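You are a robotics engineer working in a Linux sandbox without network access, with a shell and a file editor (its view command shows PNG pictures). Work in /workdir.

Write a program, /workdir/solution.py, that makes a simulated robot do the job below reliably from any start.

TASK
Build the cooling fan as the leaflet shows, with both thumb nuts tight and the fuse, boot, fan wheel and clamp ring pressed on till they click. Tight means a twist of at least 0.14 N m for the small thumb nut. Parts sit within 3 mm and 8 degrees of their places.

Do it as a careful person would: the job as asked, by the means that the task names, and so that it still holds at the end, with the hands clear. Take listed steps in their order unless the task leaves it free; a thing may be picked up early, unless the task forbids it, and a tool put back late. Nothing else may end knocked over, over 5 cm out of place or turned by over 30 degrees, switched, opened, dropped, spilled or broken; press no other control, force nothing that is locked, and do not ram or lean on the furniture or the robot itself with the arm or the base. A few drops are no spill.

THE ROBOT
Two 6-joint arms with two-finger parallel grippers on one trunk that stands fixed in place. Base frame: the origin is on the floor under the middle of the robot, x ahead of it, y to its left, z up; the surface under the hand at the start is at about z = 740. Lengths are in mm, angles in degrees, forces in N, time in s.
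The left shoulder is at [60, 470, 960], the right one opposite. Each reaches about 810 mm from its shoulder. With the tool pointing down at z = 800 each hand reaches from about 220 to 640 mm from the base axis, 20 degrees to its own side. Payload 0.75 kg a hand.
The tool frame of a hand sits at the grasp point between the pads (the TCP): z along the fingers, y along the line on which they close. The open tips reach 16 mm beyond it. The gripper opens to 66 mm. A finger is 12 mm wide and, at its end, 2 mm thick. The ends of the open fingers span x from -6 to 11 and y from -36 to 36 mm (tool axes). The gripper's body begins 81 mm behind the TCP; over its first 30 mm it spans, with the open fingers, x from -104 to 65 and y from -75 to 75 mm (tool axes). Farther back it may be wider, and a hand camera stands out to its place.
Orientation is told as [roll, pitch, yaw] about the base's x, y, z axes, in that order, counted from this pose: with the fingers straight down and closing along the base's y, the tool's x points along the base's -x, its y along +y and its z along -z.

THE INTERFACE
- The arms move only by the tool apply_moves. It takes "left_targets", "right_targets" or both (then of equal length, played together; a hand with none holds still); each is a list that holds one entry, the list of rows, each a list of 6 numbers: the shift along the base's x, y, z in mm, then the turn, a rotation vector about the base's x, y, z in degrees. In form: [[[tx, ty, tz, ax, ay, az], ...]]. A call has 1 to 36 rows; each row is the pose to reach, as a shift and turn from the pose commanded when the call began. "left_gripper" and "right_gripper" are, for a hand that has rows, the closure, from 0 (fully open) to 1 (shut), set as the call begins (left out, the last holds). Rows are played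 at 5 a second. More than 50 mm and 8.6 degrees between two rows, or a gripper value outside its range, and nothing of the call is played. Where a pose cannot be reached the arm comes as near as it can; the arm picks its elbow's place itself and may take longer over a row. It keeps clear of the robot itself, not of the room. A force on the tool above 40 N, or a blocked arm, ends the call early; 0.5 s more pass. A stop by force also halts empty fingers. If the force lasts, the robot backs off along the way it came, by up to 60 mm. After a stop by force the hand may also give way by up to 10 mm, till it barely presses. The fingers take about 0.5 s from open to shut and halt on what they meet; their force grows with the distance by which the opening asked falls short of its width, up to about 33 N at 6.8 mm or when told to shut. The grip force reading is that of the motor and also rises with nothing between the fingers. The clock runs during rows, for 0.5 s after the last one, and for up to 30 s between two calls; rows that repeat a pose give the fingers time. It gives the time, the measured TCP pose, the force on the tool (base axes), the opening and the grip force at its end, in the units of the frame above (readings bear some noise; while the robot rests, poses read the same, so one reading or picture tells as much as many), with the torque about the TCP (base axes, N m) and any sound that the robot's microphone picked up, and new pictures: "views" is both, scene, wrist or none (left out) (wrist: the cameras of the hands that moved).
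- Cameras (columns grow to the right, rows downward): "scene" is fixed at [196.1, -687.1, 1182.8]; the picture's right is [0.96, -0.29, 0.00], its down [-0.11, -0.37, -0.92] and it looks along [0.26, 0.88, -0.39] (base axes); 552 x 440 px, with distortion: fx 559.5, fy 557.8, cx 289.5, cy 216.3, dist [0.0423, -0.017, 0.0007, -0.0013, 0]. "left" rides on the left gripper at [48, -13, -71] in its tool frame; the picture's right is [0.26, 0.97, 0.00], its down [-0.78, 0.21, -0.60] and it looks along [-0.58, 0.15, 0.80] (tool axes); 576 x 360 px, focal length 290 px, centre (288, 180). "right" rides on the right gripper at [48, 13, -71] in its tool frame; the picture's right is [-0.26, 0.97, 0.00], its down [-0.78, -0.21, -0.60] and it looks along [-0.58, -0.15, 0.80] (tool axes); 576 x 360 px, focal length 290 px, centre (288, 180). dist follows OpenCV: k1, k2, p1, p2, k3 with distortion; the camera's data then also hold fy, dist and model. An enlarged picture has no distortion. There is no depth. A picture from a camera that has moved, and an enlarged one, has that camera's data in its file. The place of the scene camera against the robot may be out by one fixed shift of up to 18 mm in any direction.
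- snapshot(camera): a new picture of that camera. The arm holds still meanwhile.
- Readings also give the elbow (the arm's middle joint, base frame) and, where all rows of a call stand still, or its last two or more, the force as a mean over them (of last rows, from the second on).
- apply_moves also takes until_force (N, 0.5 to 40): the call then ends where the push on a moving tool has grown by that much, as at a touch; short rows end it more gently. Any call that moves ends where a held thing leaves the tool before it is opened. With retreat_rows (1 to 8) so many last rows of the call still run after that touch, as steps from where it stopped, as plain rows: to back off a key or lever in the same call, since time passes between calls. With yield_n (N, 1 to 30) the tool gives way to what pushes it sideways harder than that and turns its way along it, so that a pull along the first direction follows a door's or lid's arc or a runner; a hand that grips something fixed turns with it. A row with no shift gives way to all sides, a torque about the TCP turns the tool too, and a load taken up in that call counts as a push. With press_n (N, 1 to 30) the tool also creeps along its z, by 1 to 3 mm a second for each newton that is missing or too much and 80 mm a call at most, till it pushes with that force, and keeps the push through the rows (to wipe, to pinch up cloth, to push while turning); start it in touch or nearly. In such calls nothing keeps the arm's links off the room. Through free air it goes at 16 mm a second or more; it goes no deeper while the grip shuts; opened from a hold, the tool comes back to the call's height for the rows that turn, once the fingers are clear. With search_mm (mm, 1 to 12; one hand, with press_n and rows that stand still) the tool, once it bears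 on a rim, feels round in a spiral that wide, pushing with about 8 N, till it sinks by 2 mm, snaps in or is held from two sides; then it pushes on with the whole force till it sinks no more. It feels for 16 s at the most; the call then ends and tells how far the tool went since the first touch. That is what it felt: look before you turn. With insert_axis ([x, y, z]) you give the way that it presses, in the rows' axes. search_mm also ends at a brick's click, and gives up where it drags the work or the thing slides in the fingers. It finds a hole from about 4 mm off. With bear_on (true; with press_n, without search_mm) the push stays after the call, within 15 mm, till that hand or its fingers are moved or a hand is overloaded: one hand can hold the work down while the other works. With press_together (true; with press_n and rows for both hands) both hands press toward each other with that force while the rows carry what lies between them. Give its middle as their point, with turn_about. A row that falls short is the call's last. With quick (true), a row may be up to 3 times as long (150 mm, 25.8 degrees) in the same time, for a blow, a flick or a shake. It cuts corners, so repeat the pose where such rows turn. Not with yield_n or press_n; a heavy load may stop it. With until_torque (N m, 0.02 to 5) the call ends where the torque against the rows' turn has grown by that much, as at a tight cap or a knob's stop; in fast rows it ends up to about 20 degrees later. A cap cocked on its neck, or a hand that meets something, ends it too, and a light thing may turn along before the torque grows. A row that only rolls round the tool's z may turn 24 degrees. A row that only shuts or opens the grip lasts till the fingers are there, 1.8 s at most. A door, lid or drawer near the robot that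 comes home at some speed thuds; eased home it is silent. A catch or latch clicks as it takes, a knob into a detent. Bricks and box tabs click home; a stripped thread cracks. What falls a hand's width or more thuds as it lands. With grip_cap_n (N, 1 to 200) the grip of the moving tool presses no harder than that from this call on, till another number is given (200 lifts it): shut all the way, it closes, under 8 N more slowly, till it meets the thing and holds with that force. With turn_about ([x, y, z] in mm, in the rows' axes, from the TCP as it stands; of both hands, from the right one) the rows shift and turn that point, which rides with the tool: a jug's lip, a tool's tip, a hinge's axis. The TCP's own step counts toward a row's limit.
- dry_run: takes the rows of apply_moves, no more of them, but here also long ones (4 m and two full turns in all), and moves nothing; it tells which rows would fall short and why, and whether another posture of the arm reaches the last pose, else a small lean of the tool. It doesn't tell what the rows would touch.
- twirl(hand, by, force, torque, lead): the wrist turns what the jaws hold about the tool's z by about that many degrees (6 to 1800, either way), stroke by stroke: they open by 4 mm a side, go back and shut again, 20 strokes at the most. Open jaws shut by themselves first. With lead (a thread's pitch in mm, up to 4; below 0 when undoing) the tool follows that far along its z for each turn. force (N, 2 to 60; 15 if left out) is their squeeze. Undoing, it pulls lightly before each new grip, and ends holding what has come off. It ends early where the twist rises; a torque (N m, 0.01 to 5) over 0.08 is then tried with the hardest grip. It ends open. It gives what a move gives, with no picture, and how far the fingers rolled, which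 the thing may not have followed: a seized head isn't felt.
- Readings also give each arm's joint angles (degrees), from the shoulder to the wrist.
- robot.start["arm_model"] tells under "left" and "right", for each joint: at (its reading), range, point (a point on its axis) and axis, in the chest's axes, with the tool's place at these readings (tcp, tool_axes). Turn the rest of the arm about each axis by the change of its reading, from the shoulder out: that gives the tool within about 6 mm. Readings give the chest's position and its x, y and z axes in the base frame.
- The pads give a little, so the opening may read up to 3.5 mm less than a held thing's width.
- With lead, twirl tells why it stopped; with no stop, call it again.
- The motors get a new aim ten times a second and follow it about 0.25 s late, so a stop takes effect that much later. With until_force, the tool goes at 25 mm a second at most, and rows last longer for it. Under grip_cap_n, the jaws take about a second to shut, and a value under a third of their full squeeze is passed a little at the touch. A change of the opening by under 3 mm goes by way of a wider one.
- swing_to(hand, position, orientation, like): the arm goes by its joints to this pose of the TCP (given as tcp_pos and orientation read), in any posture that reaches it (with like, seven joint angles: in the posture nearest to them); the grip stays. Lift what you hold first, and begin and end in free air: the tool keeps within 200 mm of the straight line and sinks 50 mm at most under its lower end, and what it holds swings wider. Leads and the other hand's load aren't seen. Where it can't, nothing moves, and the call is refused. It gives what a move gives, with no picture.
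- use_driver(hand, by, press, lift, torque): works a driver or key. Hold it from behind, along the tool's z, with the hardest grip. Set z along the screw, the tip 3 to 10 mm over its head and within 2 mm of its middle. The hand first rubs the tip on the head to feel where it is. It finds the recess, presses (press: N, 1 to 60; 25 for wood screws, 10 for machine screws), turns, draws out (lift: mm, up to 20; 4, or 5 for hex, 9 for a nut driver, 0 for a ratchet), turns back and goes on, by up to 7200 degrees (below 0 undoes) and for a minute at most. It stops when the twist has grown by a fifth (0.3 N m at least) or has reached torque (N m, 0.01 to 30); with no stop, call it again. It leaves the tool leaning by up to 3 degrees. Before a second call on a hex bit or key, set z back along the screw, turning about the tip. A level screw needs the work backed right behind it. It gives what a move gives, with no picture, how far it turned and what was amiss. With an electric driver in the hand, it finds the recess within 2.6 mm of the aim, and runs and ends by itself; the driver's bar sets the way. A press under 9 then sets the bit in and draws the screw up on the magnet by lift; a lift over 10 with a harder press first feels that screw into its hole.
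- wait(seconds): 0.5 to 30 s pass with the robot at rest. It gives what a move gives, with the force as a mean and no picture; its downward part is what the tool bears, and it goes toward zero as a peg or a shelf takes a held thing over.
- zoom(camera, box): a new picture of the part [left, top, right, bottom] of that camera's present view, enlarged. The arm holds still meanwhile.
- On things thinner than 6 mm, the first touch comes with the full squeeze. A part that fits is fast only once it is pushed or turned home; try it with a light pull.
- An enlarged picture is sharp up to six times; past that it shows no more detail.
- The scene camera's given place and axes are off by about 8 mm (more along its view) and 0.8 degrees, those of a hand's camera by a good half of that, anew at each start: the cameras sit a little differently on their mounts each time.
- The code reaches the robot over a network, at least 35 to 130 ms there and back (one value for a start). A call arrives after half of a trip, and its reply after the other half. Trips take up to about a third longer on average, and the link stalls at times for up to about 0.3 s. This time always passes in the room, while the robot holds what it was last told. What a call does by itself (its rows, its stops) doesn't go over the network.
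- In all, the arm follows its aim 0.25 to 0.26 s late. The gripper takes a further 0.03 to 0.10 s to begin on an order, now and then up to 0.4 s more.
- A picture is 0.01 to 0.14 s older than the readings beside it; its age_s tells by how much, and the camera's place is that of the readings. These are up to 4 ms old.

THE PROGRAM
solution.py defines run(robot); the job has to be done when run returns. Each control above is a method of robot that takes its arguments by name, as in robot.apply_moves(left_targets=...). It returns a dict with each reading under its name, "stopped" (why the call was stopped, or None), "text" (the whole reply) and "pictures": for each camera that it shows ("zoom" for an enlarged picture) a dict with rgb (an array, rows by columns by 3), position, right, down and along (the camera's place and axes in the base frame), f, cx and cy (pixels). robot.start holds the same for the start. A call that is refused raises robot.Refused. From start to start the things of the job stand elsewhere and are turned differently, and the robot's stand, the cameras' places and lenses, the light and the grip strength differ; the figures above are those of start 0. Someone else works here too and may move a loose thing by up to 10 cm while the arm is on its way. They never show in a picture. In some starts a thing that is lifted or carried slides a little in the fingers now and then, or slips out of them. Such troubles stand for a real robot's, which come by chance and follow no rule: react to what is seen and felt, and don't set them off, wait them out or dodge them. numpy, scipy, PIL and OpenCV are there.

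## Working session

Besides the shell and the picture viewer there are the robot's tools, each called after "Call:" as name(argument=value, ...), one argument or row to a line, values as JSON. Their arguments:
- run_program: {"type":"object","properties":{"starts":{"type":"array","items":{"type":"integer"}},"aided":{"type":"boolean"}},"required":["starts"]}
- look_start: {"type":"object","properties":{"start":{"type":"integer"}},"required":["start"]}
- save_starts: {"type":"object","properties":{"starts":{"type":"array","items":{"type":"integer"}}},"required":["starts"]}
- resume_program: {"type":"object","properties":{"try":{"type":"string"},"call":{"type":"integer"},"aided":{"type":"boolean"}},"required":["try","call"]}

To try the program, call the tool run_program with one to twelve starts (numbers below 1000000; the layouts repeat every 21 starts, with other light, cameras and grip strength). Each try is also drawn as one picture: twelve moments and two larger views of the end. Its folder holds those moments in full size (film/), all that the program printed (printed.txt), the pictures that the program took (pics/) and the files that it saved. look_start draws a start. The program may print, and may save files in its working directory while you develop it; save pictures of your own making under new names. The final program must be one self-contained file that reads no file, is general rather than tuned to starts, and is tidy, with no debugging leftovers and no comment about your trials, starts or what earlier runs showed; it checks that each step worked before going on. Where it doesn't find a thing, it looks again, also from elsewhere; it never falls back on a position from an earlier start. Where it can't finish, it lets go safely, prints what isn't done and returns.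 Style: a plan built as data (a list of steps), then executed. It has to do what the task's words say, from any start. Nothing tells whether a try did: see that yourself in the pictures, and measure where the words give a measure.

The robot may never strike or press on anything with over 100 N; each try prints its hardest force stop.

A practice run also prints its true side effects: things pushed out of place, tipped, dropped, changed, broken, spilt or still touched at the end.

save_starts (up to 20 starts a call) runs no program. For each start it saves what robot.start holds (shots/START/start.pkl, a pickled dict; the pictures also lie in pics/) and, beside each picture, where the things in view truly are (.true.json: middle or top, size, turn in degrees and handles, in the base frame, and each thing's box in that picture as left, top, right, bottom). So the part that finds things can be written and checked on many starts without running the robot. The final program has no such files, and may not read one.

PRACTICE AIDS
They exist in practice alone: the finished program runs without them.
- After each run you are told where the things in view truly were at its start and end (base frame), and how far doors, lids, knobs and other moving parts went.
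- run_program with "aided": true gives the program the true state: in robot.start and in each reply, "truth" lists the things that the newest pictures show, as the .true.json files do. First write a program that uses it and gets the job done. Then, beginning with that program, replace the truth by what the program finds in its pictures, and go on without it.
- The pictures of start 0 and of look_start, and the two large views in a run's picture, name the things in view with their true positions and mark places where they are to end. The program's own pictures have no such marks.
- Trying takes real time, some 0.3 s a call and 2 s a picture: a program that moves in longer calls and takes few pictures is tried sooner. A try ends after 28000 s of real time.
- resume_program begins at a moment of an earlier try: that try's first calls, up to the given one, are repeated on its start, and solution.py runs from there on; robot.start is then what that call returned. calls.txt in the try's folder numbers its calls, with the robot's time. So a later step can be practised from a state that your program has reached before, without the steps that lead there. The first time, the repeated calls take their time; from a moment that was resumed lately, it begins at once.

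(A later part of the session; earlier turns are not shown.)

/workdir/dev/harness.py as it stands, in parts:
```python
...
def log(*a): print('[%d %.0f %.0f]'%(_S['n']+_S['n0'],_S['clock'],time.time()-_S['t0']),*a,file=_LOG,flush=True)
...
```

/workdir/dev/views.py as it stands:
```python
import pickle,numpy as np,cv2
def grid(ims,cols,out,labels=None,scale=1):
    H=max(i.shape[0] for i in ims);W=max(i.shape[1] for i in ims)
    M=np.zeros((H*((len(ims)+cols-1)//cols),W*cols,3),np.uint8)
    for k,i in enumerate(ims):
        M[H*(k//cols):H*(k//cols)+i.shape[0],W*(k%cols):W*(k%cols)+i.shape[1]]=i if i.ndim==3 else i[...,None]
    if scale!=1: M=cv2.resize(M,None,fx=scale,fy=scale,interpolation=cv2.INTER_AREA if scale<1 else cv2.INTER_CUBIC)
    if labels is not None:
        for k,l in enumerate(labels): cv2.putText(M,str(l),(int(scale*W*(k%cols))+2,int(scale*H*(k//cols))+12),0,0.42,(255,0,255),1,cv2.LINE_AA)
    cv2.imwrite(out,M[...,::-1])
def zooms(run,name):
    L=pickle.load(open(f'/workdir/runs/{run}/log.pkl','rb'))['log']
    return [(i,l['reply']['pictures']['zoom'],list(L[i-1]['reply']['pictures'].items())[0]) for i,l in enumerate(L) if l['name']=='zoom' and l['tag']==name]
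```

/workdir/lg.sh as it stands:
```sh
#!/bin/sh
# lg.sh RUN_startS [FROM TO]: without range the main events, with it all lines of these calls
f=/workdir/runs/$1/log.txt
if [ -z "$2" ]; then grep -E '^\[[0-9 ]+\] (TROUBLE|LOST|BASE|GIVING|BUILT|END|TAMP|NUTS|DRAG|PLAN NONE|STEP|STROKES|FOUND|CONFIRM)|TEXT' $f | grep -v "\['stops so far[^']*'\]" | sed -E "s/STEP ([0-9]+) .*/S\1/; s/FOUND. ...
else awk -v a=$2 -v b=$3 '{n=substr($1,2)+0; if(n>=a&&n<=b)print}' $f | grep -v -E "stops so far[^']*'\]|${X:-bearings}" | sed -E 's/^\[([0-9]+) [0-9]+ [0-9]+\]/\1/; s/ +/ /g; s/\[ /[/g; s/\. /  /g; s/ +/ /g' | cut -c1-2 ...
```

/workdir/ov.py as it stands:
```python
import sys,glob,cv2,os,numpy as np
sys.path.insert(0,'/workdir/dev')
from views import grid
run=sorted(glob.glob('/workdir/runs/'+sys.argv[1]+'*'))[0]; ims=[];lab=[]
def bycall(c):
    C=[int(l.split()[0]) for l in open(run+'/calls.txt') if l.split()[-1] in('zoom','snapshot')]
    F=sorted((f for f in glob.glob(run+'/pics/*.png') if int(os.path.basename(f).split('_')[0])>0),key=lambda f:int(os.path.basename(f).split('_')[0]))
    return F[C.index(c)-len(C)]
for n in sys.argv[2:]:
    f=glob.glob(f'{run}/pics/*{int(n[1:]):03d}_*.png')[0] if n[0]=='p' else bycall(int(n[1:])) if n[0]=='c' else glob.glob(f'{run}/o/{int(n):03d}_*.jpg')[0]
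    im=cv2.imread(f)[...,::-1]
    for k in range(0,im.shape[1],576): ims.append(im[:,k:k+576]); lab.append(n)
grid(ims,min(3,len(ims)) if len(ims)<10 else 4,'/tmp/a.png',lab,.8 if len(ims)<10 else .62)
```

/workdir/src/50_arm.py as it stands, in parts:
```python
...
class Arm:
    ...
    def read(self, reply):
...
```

```bash
cd /workdir; grep "refit.*rotor" runs/044_start81/log.txt | tail -2 | cut -c1-200; grep "refit.*rotor" runs/044_start74/log.txt | tail -1 | cut -c1-200; python ov.py 044_start81 58 61; X='bearings|CHECKP|travel' N=100 ./lg.sh 044_start81 836 960 | grep -n "edge\|wigg\|refit.*gold" | awk -F: '$1>20' | cut -c1-150 | head -48
```

```text
[495 504 896]  refit o045 rotor sc 0.69 sh 0.60 gr -1.3 [-35.9  19.   39.6] tilt 1 [-0.1 -0.5] yaw -1.5 moved [-0.1 -0.   0.1  0.1 -0.1 -0. ] TRUE d[ 1. -0.  1.] T0 Y54 z[ 39. 121.]
[506 514 921]  refit o046 rotor sc 0.73 sh 0.75 gr -1.5 [-36.8  20.   29.8] tilt 1 [ 1.3 -0. ] yaw -0.8 moved [-0.8  0.5  0.3  0.   1.3 -0. ] TRUE d[ 2. -0. -0.] T1 Y53 z[ 29. 112.]
[492 510 981]  refit o042 rotor sc 0.74 sh 0.77 gr -3.0 [-10.5  -0.3  29.7] tilt 1 [-0.5 -0.1] yaw 40.7 moved [ 0.5 -0.1  0.2  0.1 -0.5 -0. ] TRUE d[ 1. -0. -0.] T0 Y-73 z[ 30. 112.]
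22:869 refit o086 gold bracket sc 0.72 sh 0.99 gr -0.0 [-298.6 -1.7 24.1] tilt 1 [-0.3 -0.7] yaw -149.4 moved [0 0.4 0.5 0.8 -0.2 0.1] TRUE d[-1 -1 1.
24:877 refit o087 gold bracket sc 0.72 sh 0.98 gr -0.2 [-38.1 21.3 123.4] tilt 1 [0.1 -1.5] yaw 13.0 moved [0.1 0.2 -0.5 1.5 0.2 -0.1] TRUE d[-0 1 -0.
25:878 edge [-37.9 21.5 112.7] [1.7 0.5 -0.2] p0 F [-6 3 1] 17.4
26:879 edge [-36.5 18.2 108.9] [0.9 0.4 -0.4] p0 F [-6 2 0] 17.4
27:882 refit o088 gold bracket sc 0.72 sh 0.98 gr 0.2 [-34.6 17.6 109 ] tilt 1 [-0.2 -1 ] yaw 12.9 moved [0.1 -0 -0 0.2 -0.2 -0.1] TRUE d[0 0 1.] T1 Y
28:883 edge [-35.4 19.7 107.1] [1.6 -0.1 -0.2] p0 F [1 0 2] 17.4
29:884 edge [-35.9 19.8 105.2] [1.6 0.2 -0.1] p0 F [-3 2 1] 17.4
30:885 edge [-36.3 19.3 105.2] [1.4 0.4 0.1] p0 F [1 -1 2] 17.4
31:886 edge [-37.8 19.8 101.5] [1.6 1 -0 ] p0 F [5 -2 7] 17.4
32:887 edge [-36.9 20 101.5] [1.6 0.6 -0.1] p0 F [2 -1 4] 17.4
33:888 edge [-36.4 19.7 101.4] [1.6 0.5 -0 ] p0 F [0 0 5] 17.4
34:889 edge [-35.8 19.3 101.2] [1.4 0.4 -0.1] p0 F [3 -1 7] 17.4
35:890 edge [-36.8 20.1 101.1] [1.3 0.6 -0.2] p2 F [-3 1 12] 17.4
36:891 edge [-35.6 19 100.7] [1.1 0.2 -0.4] p5 F [3 -1 19] 17.4
38:897 refit o089 gold bracket sc 0.71 sh 0.98 gr -0.4 [-37 20.2 108.1] tilt 2 [0.2 -1.7] yaw 12.8 moved [0.2 0 0.1 0.1 -0.3 0.1] TRUE d[0 1 -0.] T2 Y
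39:898 edge [-34.4 20.4 110.3] [1.9 -0.5 0 ] p0 F [10 -5 -2] 17.4
40:899 edge [-40.1 19.6 103.1] [1.8 0.8 0.2] p0 F [0 0 1] 17.4
41:900 edge [-37.4 19.9 101.8] [1.9 0.2 0.3] p0 F [-4 2 2] 17.4
42:901 edge [-37.2 19.8 101.8] [1.9 0.2 0.2] p0 F [-8 4 2] 17.4
43:902 edge [-36.3 19.8 101.8] [1.9 -0 -0 ] p0 F [-7 4 4] 17.4
44:903 edge [-35.7 19 101.6] [1.9 -0.3 0.1] p0 F [-6 3 7] 17.4
46:909 refit o090 gold bracket sc 0.71 sh 0.98 gr -0.3 [-36.7 20.7 107.8] tilt 2 [-0.1 -2.3] yaw 13.2 moved [0.1 -0 -0.1 0 -0.1 -0 ] TRUE d[0 0 0.] T2
47:910 edge [-37.3 20.8 107 ] [1 0.5 0 ] p0 F [11 -6 -1] 17.4
48:911 edge [-37.5 19.5 105.3] [0.5 0.3 -0.2] p0 F [10 -5 0] 17.4
49:912 edge [-37.3 20.4 101.5] [0.4 -0 0.2] p0 F [12 -6 -1] 17.4
50:913 edge [-37 20.3 101.8] [0.4 -0.2 -0 ] p0 F [9 -4 -3] 17.4
51:914 edge [-35.6 19.4 101.6] [0.1 -0.7 -0 ] p0 F [8 -3 -1] 17.4
52:915 edge [-38.7 20.6 95.1] [0.2 -0 0.4] p0 F [3 -1 2] 17.4
53:918 refit o091 gold bracket sc 0.69 sh 0.97 gr -0.4 [-38 20.7 94.7] tilt 0 [0.2 -0.4] yaw 13.6 moved [0.3 -0.1 -0.2 0.2 0.1 -0 ] TRUE d[1 1 0.] T0 
54:919 edge [-38.4 20.7 87.2] [0.6 0.8 0.4] p0 F [-8 4 0] 17.4
55:920 edge [-36.3 19.5 87.1] [0.5 0.6 0.2] p0 F [-9 4 0] 17.4
56:921 edge [-36.6 20 86.6] [0.7 0.7 -0.1] p0 F [-8 4 -2] 17.4
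57:922 edge [-36.5 20.1 84.8] [0.8 0.8 -0.1] p0 F [-2 2 2] 17.4
58:923 edge [-36.1 19.6 85 ] [0.7 0.7 -0.1] p0 F [1 1 2] 17.4
59:924 edge [-37.4 20 77 ] [0.8 1.1 -0.2] p0 F [-2 0 1] 17.4
60:925 edge [-37.1 19.9 75 ] [0.8 1.1 0 ] p0 F [-3 2 1] 17.4
61:926 edge [-36.3 19.6 75.1] [0.7 0.9 -0 ] p0 F [1 -1 2] 17.4
62:927 edge [-37 20.3 68.8] [0.9 1.1 0 ] p0 F [0 0 1] 17.4
63:928 edge [-36.9 19.7 66.3] [0.7 1 -0.1] p0 F [1 0 2] 17.4
64:929 edge [-36.4 19.5 57 ] [0.3 0.3 0.3] p0 F [3 -1 2] 17.4
67:937 refit o092 gold bracket sc 0.64 sh 0.96 gr 0.2 [-36.6 19.8 55.8] tilt 1 [-0.5 -0.6] yaw 13.5 moved [0.3 -0.2 -0.2 0.6 -0.5 0.4] TRUE d[0 1 0.] 
75:947 edge [-190.3 28.1 2.6] [-0.1 -0.3 0 ] p0 F [-3 3 1] 36.0
76:948 edge [-191.9 27.7 2.7] [0.1 0.7 -0 ] p0 F [-4 4 2] 36.0
```

View /tmp/a.png

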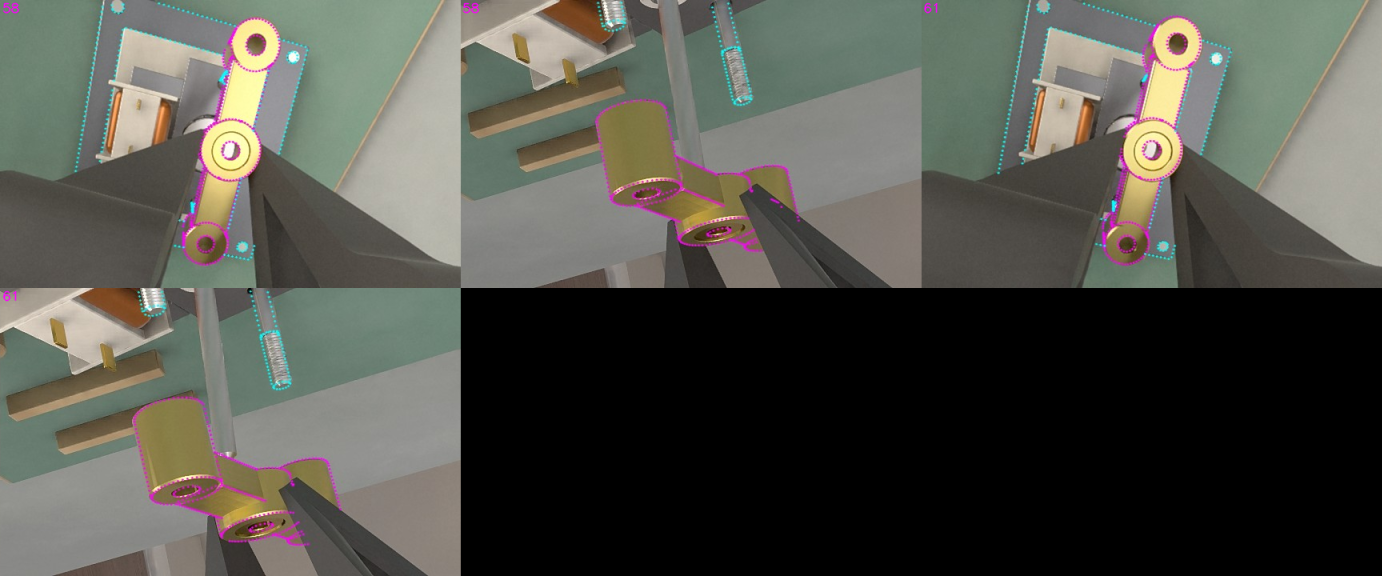

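```bash
cd /workdir; cat > dev/steps.py <<'EOF'
import re,sys,glob,numpy as np
rows={}
for d in sorted(sum([glob.glob('/workdir/runs/%s_*'%a) for a in sys.argv[1:]],[])):
    t=[(int(m[1]),m[2]) for m in re.finditer(r'^\[(\d+) .*?\] (?:STEP (\d+)|BUILT|GIVING)',open(d+'/log.txt').read(),re.M)]
    print('%-13s'%d.split('/')[-1],' '.join('%3d'%(b[0]-a[0]) for a,b in zip(t,t[1:])))
print(' '*13,'rdy gr1 gr2 sil drg sta rot col gld nu1 ti1 nu2 ti2 fus boo whe rin')
EOF
python dev/steps.py 041 042 043 044; grep -n "class Step" -A16 src/*.py | cut -d- -f3-; grep -n "def rotor" -A10 src/30_parts.py; grep -n "def bracket" -A12 src/30_parts.py
```

```text
041_start17   143
041_start18    23 161  55  62  84  60  51  60  62  49  80  80 190  57 141  86  57
041_start3     23 186  97  60  34  55  49  62  71  49  57  47 104  98  64  59  86
041_start5     23 160  56 115  62  93
042_start1     25 191  59  96  16 100  55  55  65  53  98  52  81 115 157  55  51
042_start17    25 162  72 308   1  57  56  76 128  51  57  50  91  63  61  55  55
042_start20    25 186
042_start5     25 161  55  56  71  57  51  53  63  63  78  50  70 100  68  53  47
043_start0     25 198  67  59  37  61  52  59  69  88  50  53  93  98  63  56  56
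043_start10    25 173  61  63  50  56  54  55  73  51  84  50  79 100  63  55  57
043_start12    25 181  58  57  32  54  51  65  69  51  68  46  90  94  95  55  76
043_start13    25 163  57  59  35  58  54  56  57  54  77  50 119  67  92  60  57
043_start19    25 173  58  58  49  70  58  52  98  48  69  48 169  62  98  58  47
043_start20    25 162 106  62  31 186 133  52  65  52  93  52  70  68  62  55  75
043_start7     25 179  57  57  16  87  54  51  67  54  72  50  93  95 124  52  56
043_start8     25 173  58  62   1 151  52  57  60  48  79  49  92 100  61  53  48
044_start65    25 171  91 123  68  98  49  60  69  47 207  52 141 103 276  93  50
044_start66    25 172  58  62  33  56  49  58  63  50 234  55 188  96  66  57 305
044_start69    25 179  57  58   1  62  53  56  62  48 123  49 183  65  62  51  52
044_start74    25 179  73  62  33  67  53 119 167  50 125 190 123  65  69  56 154
044_start77    25 176  54  61  31  91  53  48  71  46 125 327 144  92 135  55  52
044_start78    25 164  56  63  35  58  66  72  63  53 122  52 132  96 102  55  54
044_start79    25 169  62  60  37  58  87  56  66  52 127  52 227  62  93  54  56
044_start81    25 180  56  60  82  55  48  55 376  49 132  82 240  65  94  89  72
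              rdy gr1 gr2 sil drg sta rot col gld nu1 ti1 nu2 ti2 fus boo whe rin
src/65_plan.py:30:class Step:
    """A step of the plan; its action is called till it tells that the step is done.

    A part goes down past some heights over its seat at which it may catch, pushed with up to force.
    It may slide the last mm by itself, or it may have to click.
    """
    task: str
    action: callable
    kind: Kind = None
    seat: np.ndarray = None
    gates: tuple = ()
    force: float = 0.0
    slides: float = 0.0
    clicks: bool = False
    optional: bool = False


89:def rotor():
90-    return Shape(tube(15, 10.4, 26.8, "iron", rounding=(0.8, 0.8)), marking((0, 0), 8.9, 26.8),
91-                 tube(2.4, 0, 82, "steel", rounding=(0.6, 0.6)))
92-
93-
94-def nut():
95-    return Shape(tube(11, 9, 19.1, "brass", bore=2.8, rounding=(1.5, 1.5), step=0.8), marking((0, 0), 10.1, 19.1),
96-                 tube(6.5, 0, 10, "brass", bore=2.9, mouth=(1.2, 0), rounding=(0.5, 0), step=0.8))
97-
98-
99-def sleeve(radius, height, colour, bore):
48:def bracket(colour, legs, bar, boss, cone):
49-    bush = spokes(4.3, 2)
50-    return Shape(
51-        Piece(np.zeros((0, 14)), np.c_[bush * 4.3 + boss[1] * UP, bush * 0 + UP], "brass" if cone else colour),
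52-        *[tube(7.5, 0, legs, colour, (0, side * STUD_Y), bore=2.8, rounding=(0.5, 0.5)) for side in SIDES],
53-        *[block((-6, 6), (6 * side, 28 * side), bar, colour, 0.8) for side in SIDES],
54-        tube(9.4, *boss, colour, bore=2.7, mouth=(0, cone), rounding=(0.5, 0.5)))
55-
56-
57-def stator():
58-    pieces = [block((-20, 20), (-40, 40), (0, 16), "iron", step=1.5), marking((0, 0), 15.7, 16),
59-              block((24, 51), (-17, 17), (-6.5, 22.5), "copper", 3, step=1.5),
60-              block((29, 47), (-18, 18), (22, 24), "cream", step=1.5)]
```

```bash
cd /workdir; X='bearings|CHECKP|travel|glide|grip' N=200 ./lg.sh 044_start74 505 790 | awk '/refit/{print $1,$4,$5,$12,$13,$14,$15,$(NF-6),$(NF-5),$(NF-4),$(NF-3)} /edge|wiggle/{printf "%s %s %s %s; ", $3,$4,$5,($2=="edge"?"":"w")} /TROUB|PLAN/{print substr($0,1,70)}' | cut -c1-420 | head -60
```

```text
511 collar sc -17.6 25.2] tilt 3 d[-1 0 2.] T0
512 PLAN collar [-185 -18 30.] T3 left (0, 0, 5.7) az -18 lean 24 -> [
519 collar sc 0.5 138.9] tilt 0 d[-1 4 4.] T3
[-9.4 -1.4 133.8] ; [-10.9 0.4 124.1] ; [-12.3 0.9 116.4] ; 525 collar sc 0.7 115.8] tilt 2 d[-1 4 3.] T2
[-9.3 -1.6 116.6] ; [-9.5 -0.3 115 ; [-9.4 -0 115 ; [-11.1 -1 114.7] ; [-11 -0.9 114.6] ; [-11.3 -0 113.7] ; [-10.4 -0.3 113.2] ; [-9 -1 112.4] ; [-11.9 1 105.7] ; [-11.9 0.9 100 ; 539 collar sc -0.7 99.2] tilt 29 d[2 -0 1.] T31
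545 collar sc 1.4 115.8] tilt 33 d[2 -0 1.] T32
545 TROUBLE Trouble('the collar has slid in the fingers') ['carry_out'
549 PLAN collar [-11 0 147.] T33 left (0, 0, 5.7) az -57 lean 25 -> [-
557 collar sc 2.9 132.3] tilt 1 d[2 -0 1.] T1
[-11.6 0.9 121.4] ; [-10.9 -0.2 118.9] ; 562 collar sc 0.1 118.2] tilt 1 d[2 0 0.] T1
[-10 -0.1 117.9] ; [-10.6 0.4 114.8] ; [-11.1 0.8 112.9] ; [-10.8 0.7 112.5] ; [-10.1 0.5 112.4] ; [-9.5 0.3 112.4] ; [-9.6 0.4 112.2] ; [-9.3 0.2 111.6] ; 576 collar sc -1 121.2] tilt 2 d[-1 -0 1.] T1
[-12.6 1.9 119.3] ; [-13.7 4 113 ; [-12.9 4.1 113.3] ; [-12.1 3.4 113.1] ; [-11.3 3.6 112.6] ; 587 collar sc 3.9 119.8] tilt 0 d[2 -0 1.] T2
[-12.1 5 116.1] ; [-12.9 1 115.4] ; [-12.4 2.3 114.8] ; [-12.2 2.3 115.5] ; [-13.4 4 111.2] ; [-12.8 3.4 110.9] ; [-12.3 3.2 110.2] ; [-12.3 3.7 102.9] ; 599 collar sc 3.9 102.3] tilt 1 d[2 -0 1.] T2
[-13.8 4.2 87.8] ; [-13 3.4 75.3] ; [-12.6 2.8 65.4] ; [-12.3 2.5 60.1] ; 611 collar sc -1 55.] tilt 5 d[1 -2 -2.] T4
612 PLAN gold bracket [-73 -286 8.] T11 right (0, 0, 16) az -53 lean 2
616 gold bracket [-73.4 -283.8 -4.4] tilt d[0 -1 -0.] T11
619 gold bracket [-73.3 -283.7 -4.4] tilt d[0 -1 -0.] T11
[-71.3 -284.5 11.3] ; [-71.8 -284.8 10.5] ; [-71 -286.2 10.9] ; 630 gold bracket [-73.9 -282.7 30.8] tilt d[-0 -1 0.] T11
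631 PLAN gold bracket [-72 -284 41.] T12 right (0, 0, 16) az -60 lean 
640 gold bracket [-15.7 -4.4 123.3] tilt d[2 -1 -0.] T1
[-12 -1.2 112.4] ; [-11.6 -0.1 107.5] ; 646 gold bracket [-11.6 -0.4 107.2] tilt d[2 -0 -0.] T0
[-11.6 -0.4 104.2] ; [-11.2 -0.1 103.2] ; [-10 0.4 101.8] ; [-10.3 1.1 101.7] ; [-12.1 1 101.3] ; 657 gold bracket [-11.7 0.4 112.1] tilt d[2 0 -0.] T0
[-11.8 0.3 106.2] ; [-10.3 -1.4 103.8] ; [-11.1 0.7 103.5] ; [-10.3 0.4 101.9] ; [-10.1 1.3 102.1] ; [-11.2 3.5 101.6] ; 669 gold bracket [-11.6 2.2 111.2] tilt d[2 0 -0.] T2
[-10.6 0.1 108.9] ; [-10.6 0.2 104.7] ; [-10.7 -0.1 102.1] ; [-10.4 1.8 101.7] ; [-10.1 2.1 101.7] ; 680 gold bracket [-10.5 2.9 112.5] tilt d[2 -0 0.] T3
[-11 -0.4 106.4] ; [-11 1 105.7] ; [-11.1 1 105.8] ; [-12.4 -0.6 101.5] ; [-11.1 0.7 101.6] ; [-10.4 1.9 101.4] ; [-10.3 2.1 101.4] ; 688 TROUBLE Trouble("the gold bracket doesn't go on") ['carry_out', 'a
691 PLAN gold bracket [-12 2 131.] T1 right (0, 0, 16) az 87 lean 36 -
697 gold bracket [-81.9 -198.5 25.4] tilt d[0 -1 -0.] T1
[-80 -199.4 -0.5] ; [-79.9 -199.5 -0.5] ; [-79.8 -199.5 -0.6] ; 707 gold bracket [-80.5 -199.7 -0.3] tilt d[-0 -2 0.] T0
708 PLAN gold bracket [-80 -199 10.] T0 right (0, 0, 16) az -59 lean 3
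711 gold bracket [-80.5 -199.7 -0.4] tilt d[-0 -1 0.] T0
714 gold bracket [-80.3 -199.4 -0.1] tilt d[-0 -1 0.] T0
[-80.5 -199.3 16.2] ; 723 gold bracket [-82.5 -201.4 32.9] tilt d[-0 -1 0.] T0
724 PLAN gold bracket [-82 -201 44.] T1 right (0, 0, 16) az -59 lean 3
732 gold bracket [-9.8 -2.9 123.3] tilt d[1 -1 1.] T1
[-10.7 -0.2 115.4] ; [-12.1 0.2 107 ; 737 gold bracket [-12.4 0.3 106.4] tilt d[2 -1 -0.] T1
[-9.7 -0.1 104.2] ; [-12.3 1.1 103.3] ; [-11.2 0.1 102.1] ; [-9.4 1.1 101.8] ; [-10.7 2.2 101.6] ; 748 gold bracket [-10.4 1.4 113.7] tilt d[2 -1 0.] T1
[-12.1 0.1 106 ; [-9.9 -1 105.1] ; [-11 -0.1 105 ; [-10.2 1.2 104.7] ; [-11.7 0.7 99.2] ; [-10.3 0.7 97.7] ; [-11.3 -0.1 93.5] ; 758 gold bracket [-11.4 0.1 93.1] tilt d[1 -1 1.] T2
[-11 0.6 91.1] ; [-11.1 0.6 90.9] ; [-11.6 0.3 86.8] ; [-11.7 0 83.7] ; [-10.6 0.5 78.6] ; [-10.4 0.4 73.8] ; [-10.8 0 70.4] ; [-10 0.3 68.8] ; [-10.2 -0.1 67.7] ; [-10.6 0.2 66.5] ; [-10.9 0.1 57.7] ; [-10.4 0.4 57 ; 778 gold bracket [-10.6 0.4 55.8] tilt d[1 -1 0.] T0
779 PLAN thumb nut [-99 0 9.] T0 left (0, 0, 14.8) az -46 lean 15 -> [
784 thumb nut [-99.1 0.9 -0.1] tilt d[1 1 0.] T0
787 thumb nut [-98.9 0.9 -0.2] tilt d[1 1 0.] T0
[-99.1 2.6 13.5] ; [-98.7 0.6 14.6] ; 
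```

```bash
cd /workdir; X='CHECKP|travel|glide|grip|edge' N=200 ./lg.sh 044_start74 500 600 | grep -v "PLAN\|check_seat" | cut -c1-100 | head -40; python ov.py 044_start74 46 47 52
```

```text
501 bearings left None [0 0 0 0 0 0.]
501 refit o044 collar sc 0.85 sh 1.00 gr 2.5 [-184.2 -18.2 -10.9] tilt 0 [-0.1 0.1] yaw 71.5 moved [
511 bearings left 0.69 [-0.61 0.06 0.49 -0.07 0.25 -0.09]
511 refit o045 collar sc 0.80 sh 0.92 gr 2.4 [-185.1 -17.6 25.2] tilt 3 [3 -1.4] yaw -51.5 moved [-0
519 bearings left 0.62 [0.5 1.6 2.84 -0.31 0.43 -0.14]
519 bearings right 0.66 [1.02 0.46 1.1 -0.13 0.22 0.08]
519 refit o046 collar sc 0.62 sh 0.91 gr 1.6 [-11 0.5 138.9] tilt 0 [0.3 -0.3] yaw -57.8 moved [-0.8
525 bearings left 0.68 [0.56 -0.63 -1.4 -0.08 -0.2 0.08]
525 bearings right 0.65 [0.1 0.07 0.08 -0.04 0.08 -0.01]
525 refit o047 collar sc 0.67 sh 0.88 gr -2.0 [-11.9 0.7 115.8] tilt 2 [0.5 -1.7] yaw -58.2 moved [-
539 bearings left 0.67 [1.43 -1.23 -0.73 0.01 0.27 -0.16]
539 bearings right 0.56 [-0.37 -0.28 -0.11 -0 -0.06 -0.14]
539 refit o048 collar sc 0.66 sh 0.65 gr 4.7 [-10.2 -0.7 99.2] tilt 29 [15 -23.7] yaw -60.7 moved [0
545 bearings left 0.63 [1.53 -0.63 0.05 0.16 0.43 -0.02]
545 bearings right 0.56 [0.49 -0.16 -0.23 -0.01 0.06 -0.04]
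545 refit o049 collar sc 0.76 sh 0.86 gr 3.6 [-11.2 1.4 115.8] tilt 33 [15.9 -27 ] yaw -60.6 moved [
545 TROUBLE Trouble('the collar has slid in the fingers') ['carry_out', 'action', 'fit_part', 'desce
557 bearings left None [0 0 0 0 0 0.]
557 bearings left 0.56 [0.34 -0.41 -0.04 -0.15 -0.32 -0.25]
557 bearings right 0.61 [1.69 1.16 0.05 -0.12 0.28 0.17]
557 refit o050 collar sc 0.82 sh 0.87 gr 3.0 [-12.1 2.9 132.3] tilt 1 [0.9 0.1] yaw -0.0 moved [0.1 
562 bearings left 0.50 [-0.23 -0.64 0.18 -0.08 -0.01 -0.03]
562 bearings right 0.57 [-0.76 0.03 -0.07 -0.07 -0.09 -0.17]
562 refit o051 collar sc 0.83 sh 0.93 gr 2.5 [-10.9 0.1 118.2] tilt 1 [0.9 -0.6] yaw -0.9 moved [0.3
576 BASE MOVED [-0.7 2.8] -3.3
576 bearings left 0.54 [-1.15 -1.32 -0.27 0.6 0.34 0.15]
576 bearings right 0.54 [-6.45 1.98 -0.11 0.02 0.25 -1.69]
576 refit o052 collar sc 0.88 sh 0.86 gr 1.2 [-12.7 -1 121.2] tilt 2 [-0.3 -2.3] yaw -0.5 moved [-1.
587 bearings left 0.56 [-0.91 -1.17 0.64 0.52 0.1 0.05]
587 bearings right 0.61 [1.6 1.43 0.2 -0.25 1.08 -0.84]
587 refit o053 collar sc 0.79 sh 0.84 gr 5.2 [-8.7 3.9 119.8] tilt 0 [-0.4 0.1] yaw -0.4 moved [3.4 
599 bearings left 0.54 [-2.99 -0.19 0.37 0.45 -0.09 0.18]
599 bearings right 0.69 [0.01 0.3 -0.03 -0.05 0.03 0.13]
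599 refit o054 collar sc 0.71 sh 0.73 gr 6.4 [-13.5 3.9 102.3] tilt 1 [0.9 -0.4] yaw -2.8 moved [1.9
```

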